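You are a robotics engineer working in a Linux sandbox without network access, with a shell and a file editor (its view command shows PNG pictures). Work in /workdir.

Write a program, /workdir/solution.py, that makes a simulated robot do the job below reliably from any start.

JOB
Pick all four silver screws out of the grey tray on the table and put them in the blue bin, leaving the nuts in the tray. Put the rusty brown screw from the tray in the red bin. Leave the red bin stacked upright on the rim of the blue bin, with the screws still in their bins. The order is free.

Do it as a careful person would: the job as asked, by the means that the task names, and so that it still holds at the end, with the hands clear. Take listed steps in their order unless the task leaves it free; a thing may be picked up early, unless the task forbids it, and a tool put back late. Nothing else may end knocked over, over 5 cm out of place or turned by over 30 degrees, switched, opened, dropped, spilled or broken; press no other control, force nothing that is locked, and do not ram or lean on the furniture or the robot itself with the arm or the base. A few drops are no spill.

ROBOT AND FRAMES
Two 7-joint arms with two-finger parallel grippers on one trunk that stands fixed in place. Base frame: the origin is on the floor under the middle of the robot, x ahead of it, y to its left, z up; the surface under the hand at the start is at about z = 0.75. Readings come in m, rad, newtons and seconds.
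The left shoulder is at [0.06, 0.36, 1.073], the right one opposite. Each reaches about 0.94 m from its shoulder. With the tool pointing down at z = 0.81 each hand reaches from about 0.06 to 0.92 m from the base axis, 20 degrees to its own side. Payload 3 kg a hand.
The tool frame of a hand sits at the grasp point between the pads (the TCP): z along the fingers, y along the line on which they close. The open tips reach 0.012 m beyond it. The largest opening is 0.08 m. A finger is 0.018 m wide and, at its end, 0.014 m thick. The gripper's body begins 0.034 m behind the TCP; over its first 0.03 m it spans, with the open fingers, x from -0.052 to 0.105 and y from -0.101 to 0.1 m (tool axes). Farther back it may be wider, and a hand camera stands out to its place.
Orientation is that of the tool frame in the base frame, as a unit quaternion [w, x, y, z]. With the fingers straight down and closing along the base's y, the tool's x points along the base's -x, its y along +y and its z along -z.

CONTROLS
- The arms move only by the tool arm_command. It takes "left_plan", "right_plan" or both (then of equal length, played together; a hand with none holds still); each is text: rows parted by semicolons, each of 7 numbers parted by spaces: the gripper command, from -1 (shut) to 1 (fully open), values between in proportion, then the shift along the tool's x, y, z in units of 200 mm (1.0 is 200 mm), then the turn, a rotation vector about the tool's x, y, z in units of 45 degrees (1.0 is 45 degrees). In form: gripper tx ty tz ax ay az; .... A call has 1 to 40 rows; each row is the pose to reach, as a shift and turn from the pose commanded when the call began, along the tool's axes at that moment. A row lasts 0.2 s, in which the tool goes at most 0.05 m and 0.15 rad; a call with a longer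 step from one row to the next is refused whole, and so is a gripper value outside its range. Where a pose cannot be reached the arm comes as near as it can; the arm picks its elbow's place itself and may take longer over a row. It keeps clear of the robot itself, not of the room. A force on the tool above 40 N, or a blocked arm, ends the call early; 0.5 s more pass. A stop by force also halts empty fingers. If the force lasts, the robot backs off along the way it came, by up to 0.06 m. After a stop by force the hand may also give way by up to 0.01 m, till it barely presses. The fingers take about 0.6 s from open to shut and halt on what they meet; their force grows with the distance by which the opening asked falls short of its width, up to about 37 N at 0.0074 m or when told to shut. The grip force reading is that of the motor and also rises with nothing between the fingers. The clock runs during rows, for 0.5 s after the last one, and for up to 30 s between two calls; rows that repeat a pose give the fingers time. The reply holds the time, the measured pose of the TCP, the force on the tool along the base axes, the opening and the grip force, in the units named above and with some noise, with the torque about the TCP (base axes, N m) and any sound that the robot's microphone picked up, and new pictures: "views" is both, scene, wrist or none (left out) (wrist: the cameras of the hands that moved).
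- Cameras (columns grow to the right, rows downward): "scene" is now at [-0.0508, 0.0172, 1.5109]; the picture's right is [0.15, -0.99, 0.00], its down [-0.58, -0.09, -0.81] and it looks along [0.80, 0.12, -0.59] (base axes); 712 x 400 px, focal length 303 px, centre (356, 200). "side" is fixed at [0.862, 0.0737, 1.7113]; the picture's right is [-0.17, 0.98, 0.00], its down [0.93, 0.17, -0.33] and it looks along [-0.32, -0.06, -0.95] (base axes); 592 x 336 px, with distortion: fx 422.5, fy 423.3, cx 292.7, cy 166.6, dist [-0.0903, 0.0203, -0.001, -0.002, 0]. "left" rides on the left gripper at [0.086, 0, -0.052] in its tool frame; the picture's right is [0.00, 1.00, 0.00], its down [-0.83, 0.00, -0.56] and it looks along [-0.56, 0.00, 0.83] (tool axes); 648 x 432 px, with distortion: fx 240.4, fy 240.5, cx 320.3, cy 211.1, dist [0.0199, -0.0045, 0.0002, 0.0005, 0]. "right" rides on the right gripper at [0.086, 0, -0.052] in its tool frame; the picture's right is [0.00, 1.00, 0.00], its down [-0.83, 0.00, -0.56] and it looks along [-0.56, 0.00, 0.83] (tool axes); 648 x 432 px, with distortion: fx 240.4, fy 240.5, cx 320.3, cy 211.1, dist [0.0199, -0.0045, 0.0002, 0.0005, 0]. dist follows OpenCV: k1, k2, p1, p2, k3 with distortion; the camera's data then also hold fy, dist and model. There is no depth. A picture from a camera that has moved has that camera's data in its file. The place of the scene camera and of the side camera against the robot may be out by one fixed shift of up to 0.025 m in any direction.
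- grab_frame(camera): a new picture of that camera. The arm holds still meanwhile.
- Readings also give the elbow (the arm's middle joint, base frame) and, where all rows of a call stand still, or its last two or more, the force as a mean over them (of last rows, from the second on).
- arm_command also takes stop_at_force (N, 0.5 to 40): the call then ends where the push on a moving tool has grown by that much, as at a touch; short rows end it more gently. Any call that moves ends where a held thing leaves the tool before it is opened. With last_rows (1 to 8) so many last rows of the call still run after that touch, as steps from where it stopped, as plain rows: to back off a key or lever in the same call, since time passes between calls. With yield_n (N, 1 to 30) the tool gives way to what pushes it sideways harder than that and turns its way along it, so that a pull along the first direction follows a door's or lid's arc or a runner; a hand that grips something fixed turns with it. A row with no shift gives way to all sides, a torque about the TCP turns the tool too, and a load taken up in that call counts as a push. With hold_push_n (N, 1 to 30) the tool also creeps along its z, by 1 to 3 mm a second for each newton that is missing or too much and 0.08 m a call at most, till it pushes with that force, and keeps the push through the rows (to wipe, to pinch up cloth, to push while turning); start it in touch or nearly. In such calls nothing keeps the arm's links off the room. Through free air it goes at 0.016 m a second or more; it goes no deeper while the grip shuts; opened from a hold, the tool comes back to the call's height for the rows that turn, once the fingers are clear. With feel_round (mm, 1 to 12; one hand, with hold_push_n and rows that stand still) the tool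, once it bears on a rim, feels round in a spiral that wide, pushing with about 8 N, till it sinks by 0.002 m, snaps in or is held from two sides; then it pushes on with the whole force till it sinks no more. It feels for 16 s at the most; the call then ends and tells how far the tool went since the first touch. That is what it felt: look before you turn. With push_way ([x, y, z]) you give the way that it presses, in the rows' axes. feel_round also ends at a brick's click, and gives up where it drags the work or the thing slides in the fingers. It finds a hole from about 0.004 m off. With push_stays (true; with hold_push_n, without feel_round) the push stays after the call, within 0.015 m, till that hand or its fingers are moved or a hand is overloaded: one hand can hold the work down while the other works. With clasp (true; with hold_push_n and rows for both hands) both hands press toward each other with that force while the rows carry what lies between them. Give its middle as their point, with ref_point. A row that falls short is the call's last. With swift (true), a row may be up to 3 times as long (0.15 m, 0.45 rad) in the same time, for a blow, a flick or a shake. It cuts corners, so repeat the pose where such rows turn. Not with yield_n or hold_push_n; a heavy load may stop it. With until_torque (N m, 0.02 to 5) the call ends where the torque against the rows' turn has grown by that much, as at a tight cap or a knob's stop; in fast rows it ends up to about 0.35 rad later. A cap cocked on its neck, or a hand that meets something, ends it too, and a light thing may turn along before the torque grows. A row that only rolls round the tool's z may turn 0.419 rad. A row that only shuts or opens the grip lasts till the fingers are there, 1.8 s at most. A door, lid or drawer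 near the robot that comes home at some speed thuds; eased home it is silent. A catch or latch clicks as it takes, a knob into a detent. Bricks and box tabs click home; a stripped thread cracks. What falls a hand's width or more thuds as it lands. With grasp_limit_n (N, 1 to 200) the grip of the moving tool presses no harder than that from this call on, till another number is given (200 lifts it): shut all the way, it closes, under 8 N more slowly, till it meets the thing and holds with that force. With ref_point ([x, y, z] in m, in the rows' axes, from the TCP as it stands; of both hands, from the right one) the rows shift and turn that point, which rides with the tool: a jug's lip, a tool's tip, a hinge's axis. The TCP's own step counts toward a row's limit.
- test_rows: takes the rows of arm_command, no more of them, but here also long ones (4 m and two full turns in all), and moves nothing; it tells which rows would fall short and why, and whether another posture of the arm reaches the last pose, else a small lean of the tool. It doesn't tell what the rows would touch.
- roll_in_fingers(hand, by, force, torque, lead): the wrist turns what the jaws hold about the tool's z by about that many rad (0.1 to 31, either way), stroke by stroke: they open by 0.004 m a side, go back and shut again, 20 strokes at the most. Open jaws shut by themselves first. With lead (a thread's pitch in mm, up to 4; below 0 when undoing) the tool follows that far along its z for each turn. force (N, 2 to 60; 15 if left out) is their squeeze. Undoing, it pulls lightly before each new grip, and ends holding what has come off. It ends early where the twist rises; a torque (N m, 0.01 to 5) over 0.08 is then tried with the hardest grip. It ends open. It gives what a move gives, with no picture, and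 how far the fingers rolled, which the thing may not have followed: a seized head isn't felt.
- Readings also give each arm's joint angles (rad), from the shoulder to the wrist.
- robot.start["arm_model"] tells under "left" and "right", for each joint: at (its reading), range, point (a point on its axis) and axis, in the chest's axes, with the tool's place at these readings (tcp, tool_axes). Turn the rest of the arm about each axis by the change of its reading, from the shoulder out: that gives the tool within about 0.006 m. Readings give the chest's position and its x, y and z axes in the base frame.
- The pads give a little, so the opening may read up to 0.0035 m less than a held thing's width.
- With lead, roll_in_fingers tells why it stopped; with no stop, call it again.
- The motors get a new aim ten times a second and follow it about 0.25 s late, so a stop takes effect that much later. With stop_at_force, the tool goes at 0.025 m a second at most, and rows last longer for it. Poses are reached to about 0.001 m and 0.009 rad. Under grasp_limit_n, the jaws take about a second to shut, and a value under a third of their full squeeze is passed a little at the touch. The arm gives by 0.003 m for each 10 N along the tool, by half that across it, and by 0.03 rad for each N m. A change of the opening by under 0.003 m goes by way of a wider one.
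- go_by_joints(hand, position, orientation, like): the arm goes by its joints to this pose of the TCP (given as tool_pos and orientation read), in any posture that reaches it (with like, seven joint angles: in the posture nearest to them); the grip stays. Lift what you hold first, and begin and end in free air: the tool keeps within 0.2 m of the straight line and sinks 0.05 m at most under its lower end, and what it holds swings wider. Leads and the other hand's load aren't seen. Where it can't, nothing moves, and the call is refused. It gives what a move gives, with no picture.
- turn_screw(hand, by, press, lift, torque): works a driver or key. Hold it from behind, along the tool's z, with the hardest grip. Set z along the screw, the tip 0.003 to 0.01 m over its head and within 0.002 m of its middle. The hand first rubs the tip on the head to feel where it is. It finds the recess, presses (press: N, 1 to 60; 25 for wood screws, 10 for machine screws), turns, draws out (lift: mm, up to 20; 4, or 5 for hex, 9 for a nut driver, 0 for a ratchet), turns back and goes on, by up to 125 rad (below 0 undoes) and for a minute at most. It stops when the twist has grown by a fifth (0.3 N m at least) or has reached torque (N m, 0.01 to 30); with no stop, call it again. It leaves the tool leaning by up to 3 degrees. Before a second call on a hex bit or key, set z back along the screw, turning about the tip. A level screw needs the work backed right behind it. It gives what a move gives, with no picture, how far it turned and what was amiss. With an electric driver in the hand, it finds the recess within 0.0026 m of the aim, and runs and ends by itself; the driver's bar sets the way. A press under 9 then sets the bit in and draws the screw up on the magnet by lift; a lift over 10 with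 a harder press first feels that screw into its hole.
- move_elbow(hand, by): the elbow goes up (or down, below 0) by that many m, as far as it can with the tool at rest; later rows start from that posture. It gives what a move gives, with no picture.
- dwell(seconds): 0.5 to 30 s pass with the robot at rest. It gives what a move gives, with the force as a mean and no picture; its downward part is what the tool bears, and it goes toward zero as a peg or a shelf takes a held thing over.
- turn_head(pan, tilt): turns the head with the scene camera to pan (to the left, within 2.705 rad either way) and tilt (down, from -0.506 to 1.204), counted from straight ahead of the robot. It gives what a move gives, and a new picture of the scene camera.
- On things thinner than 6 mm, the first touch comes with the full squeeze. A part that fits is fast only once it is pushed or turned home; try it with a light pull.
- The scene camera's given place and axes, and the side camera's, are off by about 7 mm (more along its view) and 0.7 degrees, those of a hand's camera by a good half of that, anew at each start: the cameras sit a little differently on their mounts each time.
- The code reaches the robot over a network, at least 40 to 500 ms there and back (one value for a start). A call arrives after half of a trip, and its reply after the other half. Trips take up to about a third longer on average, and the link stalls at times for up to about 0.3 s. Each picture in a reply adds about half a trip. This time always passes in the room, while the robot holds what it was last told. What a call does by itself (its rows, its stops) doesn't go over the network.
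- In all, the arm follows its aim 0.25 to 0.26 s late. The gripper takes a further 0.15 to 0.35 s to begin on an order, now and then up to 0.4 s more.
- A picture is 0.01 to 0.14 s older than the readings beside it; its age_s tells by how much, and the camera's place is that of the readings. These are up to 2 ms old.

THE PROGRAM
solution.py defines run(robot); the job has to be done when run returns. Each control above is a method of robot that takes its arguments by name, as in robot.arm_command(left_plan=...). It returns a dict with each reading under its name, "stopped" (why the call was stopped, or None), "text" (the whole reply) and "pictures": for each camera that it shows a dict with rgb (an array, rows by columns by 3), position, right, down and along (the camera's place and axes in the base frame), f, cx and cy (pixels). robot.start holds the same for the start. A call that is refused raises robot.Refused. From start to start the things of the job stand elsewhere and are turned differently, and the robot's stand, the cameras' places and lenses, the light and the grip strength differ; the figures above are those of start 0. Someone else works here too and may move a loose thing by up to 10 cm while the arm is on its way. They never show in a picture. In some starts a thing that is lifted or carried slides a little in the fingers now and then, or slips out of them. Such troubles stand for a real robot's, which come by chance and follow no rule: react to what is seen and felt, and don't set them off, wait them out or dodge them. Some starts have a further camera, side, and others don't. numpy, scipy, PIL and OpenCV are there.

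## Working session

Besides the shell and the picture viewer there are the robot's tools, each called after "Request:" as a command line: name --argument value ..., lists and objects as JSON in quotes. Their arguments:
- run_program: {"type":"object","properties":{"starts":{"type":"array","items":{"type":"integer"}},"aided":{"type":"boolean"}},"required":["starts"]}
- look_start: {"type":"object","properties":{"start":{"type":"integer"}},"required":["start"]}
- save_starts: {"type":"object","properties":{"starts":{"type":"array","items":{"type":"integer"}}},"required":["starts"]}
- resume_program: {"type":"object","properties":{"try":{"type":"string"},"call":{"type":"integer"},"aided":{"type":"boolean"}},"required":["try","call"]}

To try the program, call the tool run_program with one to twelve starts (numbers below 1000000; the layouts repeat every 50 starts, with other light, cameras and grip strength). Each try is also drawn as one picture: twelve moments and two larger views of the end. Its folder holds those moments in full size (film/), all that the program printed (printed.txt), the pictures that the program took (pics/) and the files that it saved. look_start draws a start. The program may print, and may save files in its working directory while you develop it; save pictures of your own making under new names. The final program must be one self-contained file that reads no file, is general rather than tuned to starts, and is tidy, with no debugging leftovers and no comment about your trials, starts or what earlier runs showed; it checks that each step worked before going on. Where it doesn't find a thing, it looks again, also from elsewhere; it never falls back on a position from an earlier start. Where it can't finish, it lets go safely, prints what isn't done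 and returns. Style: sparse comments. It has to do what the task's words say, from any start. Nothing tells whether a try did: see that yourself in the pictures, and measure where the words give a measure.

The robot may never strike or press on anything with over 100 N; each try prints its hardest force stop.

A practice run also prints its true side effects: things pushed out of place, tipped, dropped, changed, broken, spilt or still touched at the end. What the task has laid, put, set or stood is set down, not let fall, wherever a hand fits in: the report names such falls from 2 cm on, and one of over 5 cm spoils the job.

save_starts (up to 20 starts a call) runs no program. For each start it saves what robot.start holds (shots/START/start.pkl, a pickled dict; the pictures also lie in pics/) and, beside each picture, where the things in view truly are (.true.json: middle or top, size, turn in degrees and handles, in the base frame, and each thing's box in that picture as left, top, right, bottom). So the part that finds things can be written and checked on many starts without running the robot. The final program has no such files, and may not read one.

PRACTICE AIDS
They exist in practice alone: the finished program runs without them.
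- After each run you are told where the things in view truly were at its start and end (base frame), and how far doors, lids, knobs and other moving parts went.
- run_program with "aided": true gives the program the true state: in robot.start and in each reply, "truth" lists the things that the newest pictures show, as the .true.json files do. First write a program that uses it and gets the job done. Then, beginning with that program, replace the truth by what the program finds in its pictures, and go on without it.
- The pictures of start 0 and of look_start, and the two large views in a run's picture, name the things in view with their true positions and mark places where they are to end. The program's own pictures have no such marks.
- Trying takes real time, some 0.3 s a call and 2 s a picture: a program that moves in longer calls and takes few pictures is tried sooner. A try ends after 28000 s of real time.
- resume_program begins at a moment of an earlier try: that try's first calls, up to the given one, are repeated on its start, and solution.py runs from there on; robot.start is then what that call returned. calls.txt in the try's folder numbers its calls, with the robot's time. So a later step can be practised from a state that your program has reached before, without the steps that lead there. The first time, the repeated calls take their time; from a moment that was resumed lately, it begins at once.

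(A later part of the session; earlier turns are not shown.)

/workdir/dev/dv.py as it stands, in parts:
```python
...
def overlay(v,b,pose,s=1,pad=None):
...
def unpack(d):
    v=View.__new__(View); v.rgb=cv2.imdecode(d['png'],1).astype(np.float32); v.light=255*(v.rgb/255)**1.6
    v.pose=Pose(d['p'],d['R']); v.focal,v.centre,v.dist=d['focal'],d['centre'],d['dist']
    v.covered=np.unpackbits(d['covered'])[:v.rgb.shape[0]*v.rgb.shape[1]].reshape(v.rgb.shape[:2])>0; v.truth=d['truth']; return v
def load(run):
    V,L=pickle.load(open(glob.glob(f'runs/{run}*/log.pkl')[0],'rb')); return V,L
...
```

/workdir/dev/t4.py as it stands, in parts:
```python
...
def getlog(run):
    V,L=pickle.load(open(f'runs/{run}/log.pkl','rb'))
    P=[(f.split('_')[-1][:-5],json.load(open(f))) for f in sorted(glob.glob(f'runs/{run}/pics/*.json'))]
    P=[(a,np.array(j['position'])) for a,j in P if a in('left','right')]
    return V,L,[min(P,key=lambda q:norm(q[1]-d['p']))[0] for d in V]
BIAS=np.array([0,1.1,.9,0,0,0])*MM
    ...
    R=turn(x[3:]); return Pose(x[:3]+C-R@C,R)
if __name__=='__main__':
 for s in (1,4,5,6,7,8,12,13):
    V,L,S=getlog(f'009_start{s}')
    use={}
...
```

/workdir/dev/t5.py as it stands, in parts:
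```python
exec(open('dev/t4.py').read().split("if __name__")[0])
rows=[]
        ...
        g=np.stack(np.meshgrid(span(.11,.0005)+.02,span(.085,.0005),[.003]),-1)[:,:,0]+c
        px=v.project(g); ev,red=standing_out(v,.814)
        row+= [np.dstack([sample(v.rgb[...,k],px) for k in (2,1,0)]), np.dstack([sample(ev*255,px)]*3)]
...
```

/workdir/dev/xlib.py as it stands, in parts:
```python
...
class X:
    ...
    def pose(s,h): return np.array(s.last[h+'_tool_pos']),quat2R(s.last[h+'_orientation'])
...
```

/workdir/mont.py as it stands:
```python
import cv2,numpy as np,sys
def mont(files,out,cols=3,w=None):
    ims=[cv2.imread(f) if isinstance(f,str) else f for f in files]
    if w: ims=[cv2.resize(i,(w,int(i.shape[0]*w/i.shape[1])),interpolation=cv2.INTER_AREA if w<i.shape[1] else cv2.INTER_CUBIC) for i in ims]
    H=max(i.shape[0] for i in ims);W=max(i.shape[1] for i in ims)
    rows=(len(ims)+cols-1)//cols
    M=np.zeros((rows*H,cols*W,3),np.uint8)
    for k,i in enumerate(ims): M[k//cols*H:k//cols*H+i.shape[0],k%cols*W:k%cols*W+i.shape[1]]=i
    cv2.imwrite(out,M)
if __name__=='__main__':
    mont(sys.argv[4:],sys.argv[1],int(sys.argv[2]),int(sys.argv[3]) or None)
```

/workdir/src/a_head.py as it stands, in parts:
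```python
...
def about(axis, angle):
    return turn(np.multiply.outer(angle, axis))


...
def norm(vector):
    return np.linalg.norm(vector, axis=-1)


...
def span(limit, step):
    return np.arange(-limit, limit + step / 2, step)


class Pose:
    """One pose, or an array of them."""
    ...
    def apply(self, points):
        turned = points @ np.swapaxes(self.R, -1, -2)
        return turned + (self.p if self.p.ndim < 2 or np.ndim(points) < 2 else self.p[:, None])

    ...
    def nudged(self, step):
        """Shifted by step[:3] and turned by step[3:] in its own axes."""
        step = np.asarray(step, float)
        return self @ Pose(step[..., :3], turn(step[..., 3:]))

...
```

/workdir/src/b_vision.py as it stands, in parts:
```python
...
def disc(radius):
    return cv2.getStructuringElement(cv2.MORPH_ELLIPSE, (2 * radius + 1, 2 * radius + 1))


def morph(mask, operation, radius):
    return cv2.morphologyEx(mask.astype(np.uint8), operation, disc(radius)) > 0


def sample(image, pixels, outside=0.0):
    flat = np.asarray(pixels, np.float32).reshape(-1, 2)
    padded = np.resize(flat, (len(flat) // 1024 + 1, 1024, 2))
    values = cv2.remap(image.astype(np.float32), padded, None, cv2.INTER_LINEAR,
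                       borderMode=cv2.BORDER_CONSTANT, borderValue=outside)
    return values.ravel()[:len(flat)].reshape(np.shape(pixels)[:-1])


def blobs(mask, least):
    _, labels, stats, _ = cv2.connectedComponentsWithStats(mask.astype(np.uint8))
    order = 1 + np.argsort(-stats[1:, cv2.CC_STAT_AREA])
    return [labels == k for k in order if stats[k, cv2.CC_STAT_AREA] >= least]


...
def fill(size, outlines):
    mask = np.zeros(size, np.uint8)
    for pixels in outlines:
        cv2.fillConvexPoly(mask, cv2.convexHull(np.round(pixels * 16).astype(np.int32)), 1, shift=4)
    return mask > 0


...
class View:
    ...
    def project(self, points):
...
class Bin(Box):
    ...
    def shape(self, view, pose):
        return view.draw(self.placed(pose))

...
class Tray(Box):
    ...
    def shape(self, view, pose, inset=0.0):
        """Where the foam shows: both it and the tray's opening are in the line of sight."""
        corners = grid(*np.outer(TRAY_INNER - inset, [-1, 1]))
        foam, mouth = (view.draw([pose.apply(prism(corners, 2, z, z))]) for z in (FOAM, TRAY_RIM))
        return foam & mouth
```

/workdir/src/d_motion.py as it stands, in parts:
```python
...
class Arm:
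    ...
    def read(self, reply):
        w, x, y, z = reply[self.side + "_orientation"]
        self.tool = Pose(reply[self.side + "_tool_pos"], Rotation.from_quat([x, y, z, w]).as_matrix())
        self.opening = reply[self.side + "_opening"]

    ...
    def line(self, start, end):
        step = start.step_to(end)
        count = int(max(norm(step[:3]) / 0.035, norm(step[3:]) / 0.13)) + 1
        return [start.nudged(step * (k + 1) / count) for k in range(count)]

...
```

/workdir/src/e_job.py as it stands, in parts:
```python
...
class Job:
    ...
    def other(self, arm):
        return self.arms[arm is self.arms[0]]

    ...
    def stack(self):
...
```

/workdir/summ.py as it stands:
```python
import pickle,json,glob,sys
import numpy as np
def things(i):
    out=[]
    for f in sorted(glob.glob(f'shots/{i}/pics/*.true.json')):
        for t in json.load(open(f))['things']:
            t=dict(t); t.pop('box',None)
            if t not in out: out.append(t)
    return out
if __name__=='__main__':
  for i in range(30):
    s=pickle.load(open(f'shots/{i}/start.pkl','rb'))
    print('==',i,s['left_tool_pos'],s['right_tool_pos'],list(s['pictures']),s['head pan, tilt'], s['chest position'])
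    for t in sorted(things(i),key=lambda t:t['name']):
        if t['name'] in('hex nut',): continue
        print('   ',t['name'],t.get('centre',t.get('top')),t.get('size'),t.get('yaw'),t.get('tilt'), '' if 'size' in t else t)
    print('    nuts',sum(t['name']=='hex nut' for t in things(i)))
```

View /workdir/v/a.png

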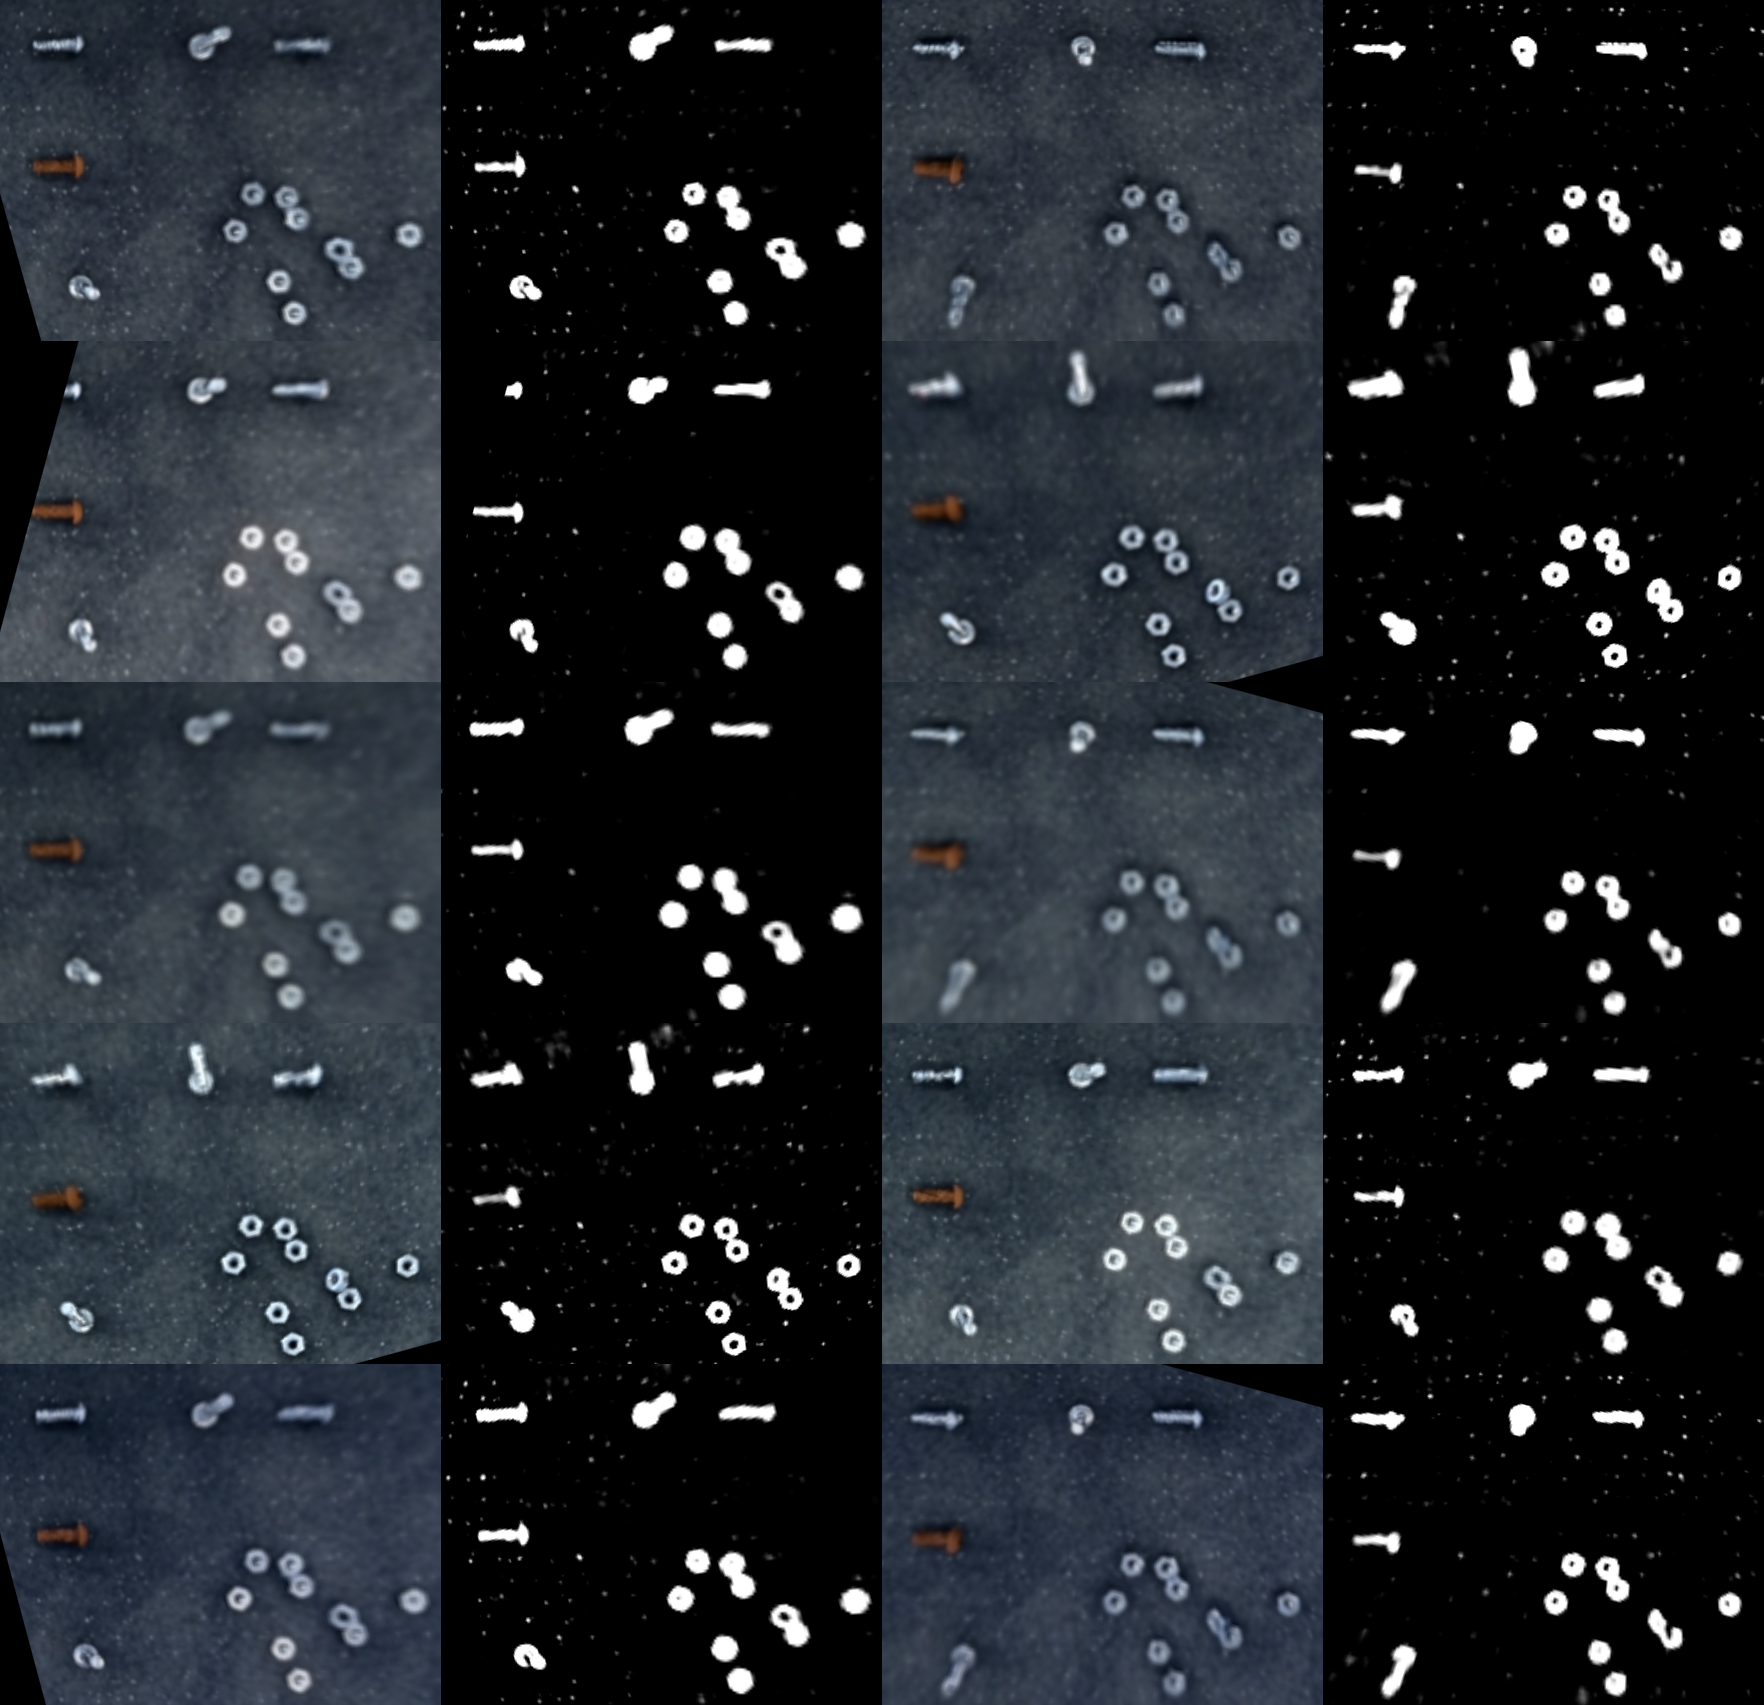

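```bash
cd /workdir && cp src/c_parts.py dev/c_old.py && cat > src/c_parts.py <<'EOF'


# ---------------------------------------------------------------- screws and nuts

class Part:
    """A nut or a screw on a level surface; its x axis points to a screw's head."""

    SCREW = [rod((-12, 3), (8.5, 3)), rod((8.5, 5.6), (9.5, 5.6), (12, 2.5))]
    NUT, HOLE = [rod((-2.5, 5.4), (2.5, 5.4))], rod((2.5, 2.4))
    REST = {"lying": (-7.5 * DEG, 4.5 * MM), "standing": (90 * DEG, 12 * MM), "nut": (-90 * DEG, 2.5 * MM)}

    def __init__(self, form, yaw, spot, score=0.0):
        self.form, self.yaw, self.spot, self.score = form, yaw, spot, score
        pitch, height = self.REST[form]
        self.pose = Pose(spot + UP * height, about(UP, yaw) @ about(Y, pitch))
        self.pieces = [self.pose.apply(piece) for piece in (self.NUT if form == "nut" else self.SCREW)]
        self.axis = self.pose.apply(np.outer(span(9 * MM, 3 * MM) * (form != "nut"), X))
        self.colour = None

    def gap(self, other):
        return norm(self.axis[:, None, :2] - other.axis[:, :2]).min()

    def contrast(self, view, evidence, spots):
        """How much more evidence lies inside the part's outline than round it, were it at each of the spots."""
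        centre = view.project(self.spot)
        pixel = norm(view.project(self.spot + view.pose.R[:, 0] * MM) - centre)
        half = int(np.clip(32 * pixel, 8, 120))

        def drawn(pieces):
            outlines = [(view.project(piece) - centre + half) * 3 + 1 for piece in pieces]
            return fill((6 * half + 3,) * 2, outlines)

        inside = drawn(self.pieces)
        apart = cv2.distanceTransform((~inside).astype(np.uint8), cv2.DIST_L2, 3) / (3 * pixel)
        band = (apart > 0.7) & (apart < 3.5)
        if self.form == "nut":
            hole = drawn([self.pose.apply(self.HOLE)])
            inside, band = inside & ~hole, band + PH * hole
        kernel = inside / inside.sum() - band / band.sum()
        kernel = cv2.resize(kernel, (2 * half + 1,) * 2, interpolation=cv2.INTER_AREA) * 9
        pixels = view.project(spots)
        low = np.clip(pixels.min(axis=0) - half - 2, 0, np.array(evidence.shape[::-1]) - 2).astype(int)
        high = np.maximum(pixels.max(axis=0) + half + 3, low + 2).astype(int)
        window = evidence[low[1]:high[1], low[0]:high[0]]
        return sample(cv2.filter2D(window, -1, kernel, borderType=cv2.BORDER_CONSTANT), pixels - low)


FORMS = [("nut", 0.0), ("standing", 0.0)] + [("lying", yaw) for yaw in np.arange(0, 360, 10) * DEG]
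PH, PE = 0.0, 0


def standing_out(view, level):
    """For each pixel: how clearly it differs from the surface round it, and how much redder it is."""
    ground = cv2.medianBlur(view.rgb.astype(np.uint8), 45).astype(np.float32)
    ratio = np.log((cv2.GaussianBlur(view.rgb, (0, 0), 0.6) + 15) / (ground + 15))
    redness = ratio[..., 0] - ratio[..., 2]
    if level > TABLE + FOAM / 2:
        raw = np.maximum(ratio.max(axis=2), 0.9 * redness)
        if PE:
            top = np.maximum(cv2.dilate(cv2.GaussianBlur(raw, (0, 0), 1.2), disc(5)), 0.5)
            return np.clip((raw / top - 0.25) / PE, 0, 1), redness
        return np.clip((raw - 0.2) / 0.35, 0, 1), redness
    return np.clip((np.abs(redness) + 0.3 * np.abs(ratio[..., 1]) - 0.1) / 0.2, 0, 1), redness


def distinct(parts, gap):
    kept = []
    for part in sorted(parts, key=lambda part: -part.score):
        if all(part.gap(other) > gap for other in kept):
            kept.append(part)
    return kept


def find_parts(views, middle, radius, visible, forms=FORMS):
    """The parts on the level of `middle`, clearest first. `visible(view, spots)` says where a view shows that level."""
    axis = span(radius, MM)
    spots = middle + np.stack(np.meshgrid(axis, axis, [0]), axis=-1)[:, :, 0]
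    images = [standing_out(view, middle[2]) for view in views]
    shown = np.array([visible(view, spots) for view in views])
    hints = np.array([sample(cv2.GaussianBlur(evidence, (0, 0), 1.5), view.project(spots + UP * 3 * MM))
                      for view, (evidence, _) in zip(views, images)])
    enough = shown.sum(axis=0) >= min(2, len(views))
    seeds = enough & ((hints * shown).sum(axis=0) > 0.45 * shown.sum(axis=0))
    candidates = []
    for blob in blobs(morph(morph(seeds, cv2.MORPH_OPEN, 1), cv2.MORPH_DILATE, 5) & enough, 30)[:40]:
        near, weight = spots[blob], shown[:, blob]
        for form, yaw in forms:
            model = Part(form, yaw, near.mean(axis=0))
            scores = np.array([model.contrast(view, evidence, near) if seen.any() else np.zeros(len(near))
                               for view, (evidence, _), seen in zip(views, images, weight)])
            score = ((scores * weight).sum(axis=0) / weight.sum(axis=0) + np.where(weight, scores, 1).min(axis=0)) / 2
            while score.max() > 0.25:
                candidates.append(Part(form, yaw, near[score.argmax()], score.max()))
                score[norm(near - near[score.argmax()]) < 8 * MM] = 0
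    nuts = distinct([part for part in candidates if part.form == "nut"], 8 * MM)
    screws = distinct([part for part in candidates if part.form != "nut"], 6 * MM)
    for part in screws:
        redness = [np.median(sample(red, view.project(part.axis))) for view, (_, red) in zip(views, images)
                   if visible(view, part.spot)]
        part.red = np.mean(redness or 0)
        part.rival = sorted([nut.score for nut in nuts if nut.gap(part) < 6 * MM] + [0, 0])[::-1][:2]
    return screws
EOF
cat > dev/t6.py <<'EOF'
exec(open('dev/t4.py').read().split("if __name__")[0])
PH,PE=float(sys.argv[1]),float(sys.argv[2])
out=[]
for s in (1,2,5,6,7,8,12,13):
    V,L,S=getlog(f'009_start{s}')
    sc=[e for e in L if e[0]=='scan' and len(e[1])>1 and e[2][2]>.8]
    sc=[e for e in sc if len(e[1])==3][:3]+[e for e in sc if len(e[1])==2][:6]
    for e in sc:
        vs=[unpack(V[i]) for i in e[1]]
        for v in vs: v.pose=v.pose.nudged(BIAS)
        J=Job.__new__(Job); J.tray=Tray(); J.tray.pose=Pose(*e[5][0])
        true=[t for v in vs for t in v.truth if 'screw' in t['name']]
        for p in find_parts(vs,e[2],e[3],J.on_foam):
            d,t=min([(norm(np.subtract(t['centre'],p.pose.p)),t['name']) for t in true],default=(9,''))
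            if np.abs(p.spot-e[2]).max()<e[3]-.012: out.append((s,len(vs),p.form,p.score,*p.rival,d,t[:5],p.red,*(p.spot-J.tray.pose.p)[:2]))
pickle.dump(out,open(f'/tmp/o_{sys.argv[1]}_{sys.argv[2]}.pkl','wb'))
EOF
time (for a in "0 0" "2 0"; do python3 dev/t6.py $a; done & for a in "0 0.6" "2 0.6"; do python3 dev/t6.py $a; done; wait)
cat > dev/t7.py <<'EOF'
import pickle,glob,numpy as np,cv2
ims=[]
for f in sorted(glob.glob('/tmp/o_*.pkl')):
    o=pickle.load(open(f,'rb')); row=[]
    for form in ('lying','standing'):
        im=np.full((400,450,3),255,np.uint8); cv2.putText(im,f[7:-4]+form,(5,15),0,.5,(0,0,0))
        for k in range(10): cv2.line(im,(k*45,395),(k*45,400),(0,0,0)); cv2.line(im,(0,400-k*40),(5,400-k*40),(0,0,0))
        for r in o:
            if r[2]==form:
                y=(max(r[4]-.3,0)+max(r[5]-.3,0)) if form=='lying' else r[4]
                cv2.circle(im,(int(r[3]*450),int(400-y*400)),3,((0,150,0) if r[7]!='rusty' else (0,140,255)) if r[6]<.004 else (0,0,255),-1 if r[1]==3 else 1)
        row.append(im)
    ims.append(np.vstack(row)); e=np.array([r[6] for r in o if r[6]<.004]); print(f,len(e),e.mean(),e.max())
cv2.imwrite('v/a.png',np.hstack(ims))
EOF
python3 dev/t7.py
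```

```text
/tmp/o_0_0.6.pkl 96 0.0008689709567330162 0.0025905734278278427
/tmp/o_0_0.pkl 96 0.000876018818255724 0.0023892354210419005
/tmp/o_2_0.6.pkl 96 0.0008689709567330162 0.0025905734278278427
/tmp/o_2_0.pkl 96 0.000876018818255724 0.0023892354210419005
real	1m16.230s
user	2m29.334s
sys	0m1.212s
```

View /workdir/v/a.png

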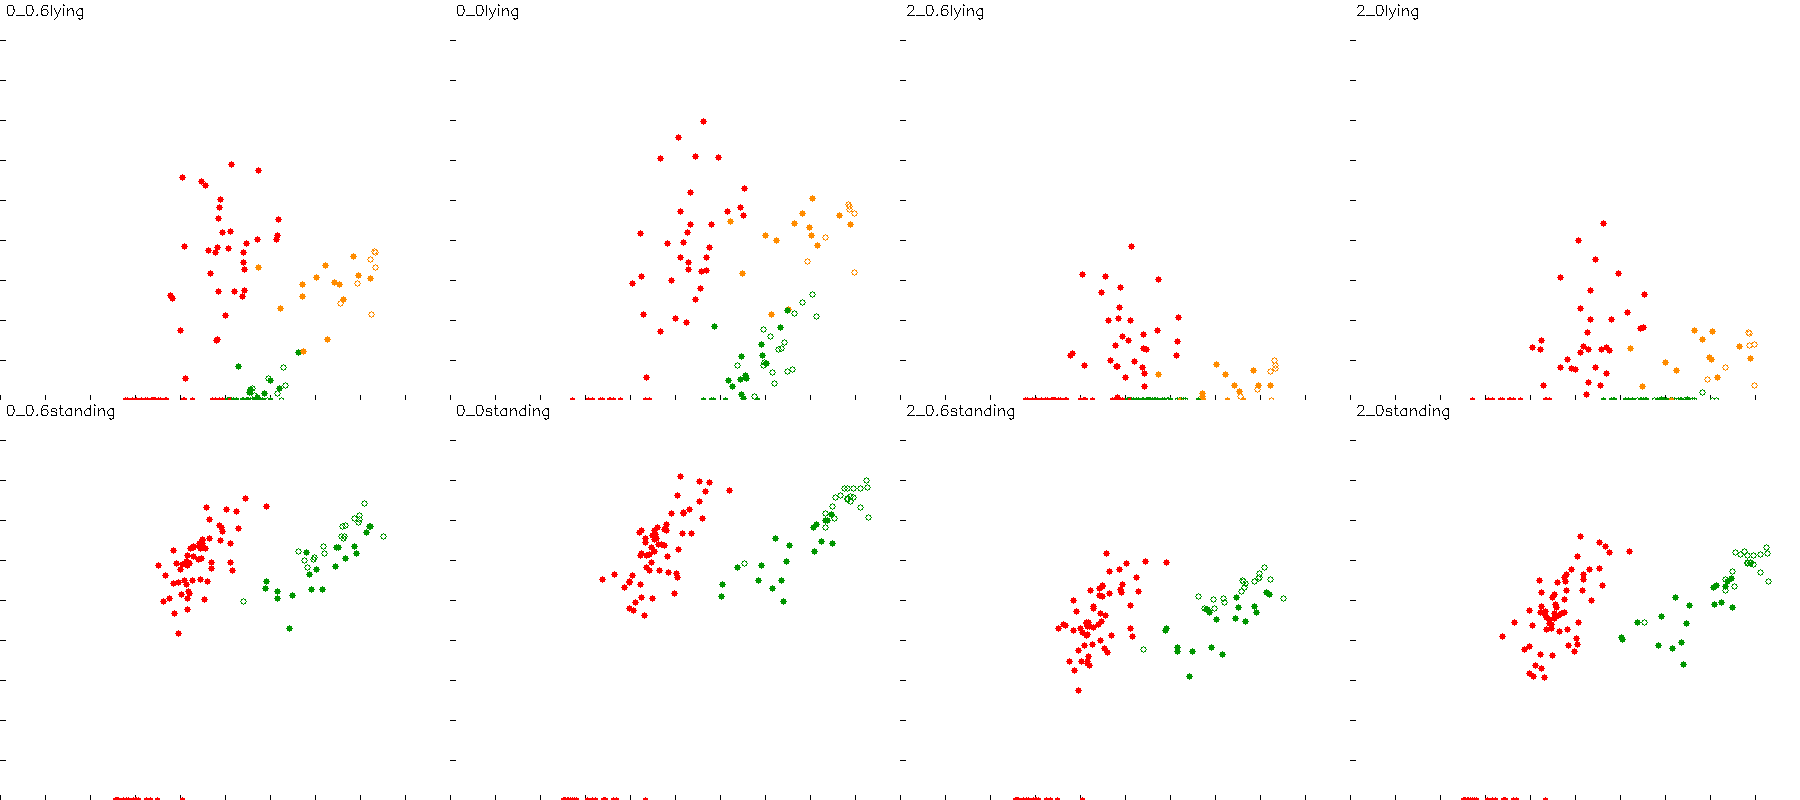

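```bash
cd /workdir && python3 - <<'EOF'
import pickle,numpy as np
o=pickle.load(open('/tmp/o_0_0.pkl','rb'))
for r in o:
    m=r[3]-.6*(max(r[4]-.3,0)+max(r[5]-.3,0))
    if r[6]>.004 and m>.33: print(r[:3],np.round([m,r[3],r[6],r[8],*r[9:]],3))
print(sorted(round(r[8],2) for r in o if r[6]<.004 and r[7]=='rusty')[:5], sorted(round(r[8],2) for r in o if r[7]!='rusty' and r[6]<.004)[-5:])
EOF
```

```text
(1, 3, 'lying') [ 0.355  0.355  0.125  0.054 -0.18   0.045]
(1, 3, 'standing') [ 0.343  0.343  0.118  0.384 -0.18  -0.051]
(2, 3, 'lying') [0.356 0.645 0.082 0.05  0.056 0.021]
(2, 3, 'lying') [0.395 0.546 0.106 0.017 0.079 0.043]
(2, 3, 'lying') [0.336 0.653 0.068 0.038 0.056 0.02 ]
(2, 3, 'lying') [0.334 0.617 0.099 0.074 0.083 0.045]
(2, 3, 'lying') [ 0.443  0.443  0.135  0.053  0.18  -0.018]
(2, 3, 'lying') [0.376 0.652 0.12  0.048 0.055 0.022]
(2, 3, 'lying') [0.357 0.571 0.152 0.046 0.082 0.048]
(2, 3, 'lying') [ 0.444  0.444  0.244  0.017  0.178 -0.044]
(2, 3, 'standing') [ 0.436  0.436  0.13   0.347 -0.179 -0.057]
(2, 3, 'lying') [0.435 0.435 0.243 0.219 0.18  0.023]
(2, 3, 'lying') [ 0.335  0.335  0.241  0.091  0.178 -0.02 ]
(5, 3, 'lying') [0.348 0.578 0.082 0.042 0.055 0.021]
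(5, 3, 'lying') [ 0.364  0.468  0.106 -0.027  0.078  0.043]
(6, 3, 'standing') [0.337 0.622 0.081 0.077 0.026 0.032]
(6, 3, 'standing') [ 0.363  0.363  0.12   0.364 -0.18  -0.039]
(6, 3, 'lying') [ 0.339  0.339  0.126  0.104 -0.179  0.048]
(6, 3, 'standing') [0.344 0.503 0.122 0.035 0.049 0.055]
(6, 3, 'standing') [ 0.37   0.37   0.132  0.154 -0.18  -0.054]
(6, 3, 'lying') [ 0.334  0.334  0.178  0.1    0.179 -0.002]
(6, 3, 'lying') [0.377 0.571 0.128 0.049 0.084 0.044]
(6, 3, 'standing') [0.352 0.506 0.122 0.044 0.049 0.055]
(6, 3, 'standing') [ 0.345  0.345  0.132  0.183 -0.18  -0.054]
(7, 3, 'lying') [0.389 0.556 0.082 0.044 0.054 0.022]
(7, 3, 'lying') [ 0.379  0.501  0.107 -0.001  0.078  0.045]
(7, 3, 'standing') [ 0.341  0.341  0.117  0.37  -0.179 -0.047]
(7, 3, 'lying') [ 0.334  0.334  0.124  0.105 -0.18   0.041]
(8, 3, 'lying') [0.334 0.53  0.081 0.07  0.055 0.023]
(8, 3, 'lying') [ 0.379  0.379  0.117  0.281 -0.177 -0.025]
(8, 3, 'lying') [ 0.364  0.364  0.12   0.347 -0.177  0.035]
(12, 3, 'lying') [0.365 0.558 0.108 0.076 0.082 0.045]
(12, 3, 'lying') [ 0.355  0.355  0.121  0.076 -0.181 -0.035]
(13, 3, 'lying') [0.409 0.525 0.079 0.11  0.055 0.019]
(13, 3, 'standing') [0.369 0.499 0.08  0.122 0.026 0.032]
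(13, 3, 'lying') [0.402 0.437 0.109 0.07  0.082 0.047]
(13, 3, 'standing') [0.336 0.433 0.105 0.127 0.056 0.073]
(13, 3, 'lying') [ 0.357  0.357  0.12   0.221 -0.18  -0.049]
(13, 3, 'lying') [ 0.338  0.338  0.127  0.193 -0.179  0.046]
[np.float32(0.93), np.float32(0.95), np.float32(1.0), np.float32(1.0), np.float32(1.02)] [np.float32(0.26), np.float32(0.26), np.float32(0.26), np.float32(0.26), np.float32(0.29)]
```

```bash
cd /workdir && cat > dev/t8.py <<'EOF'
exec(open('dev/dv.py').read())
ims=[]
for s in (1,13,7):
    V,L=pickle.load(open(f'runs/009_start{s}/log.pkl','rb'))
    e=[e for e in L if e[0]=='refine'][-1]
    ims.append(np.hstack([unpack(V[-3]).rgb[...,::-1].astype(np.uint8)]+[overlay(unpack(V[i]),Bin('red'),Pose(*e[4])) for i in e[2]]))
cv2.imwrite('v/a.png',np.vstack(ims))
EOF
python3 dev/t8.py
```

```text
(no output)
```

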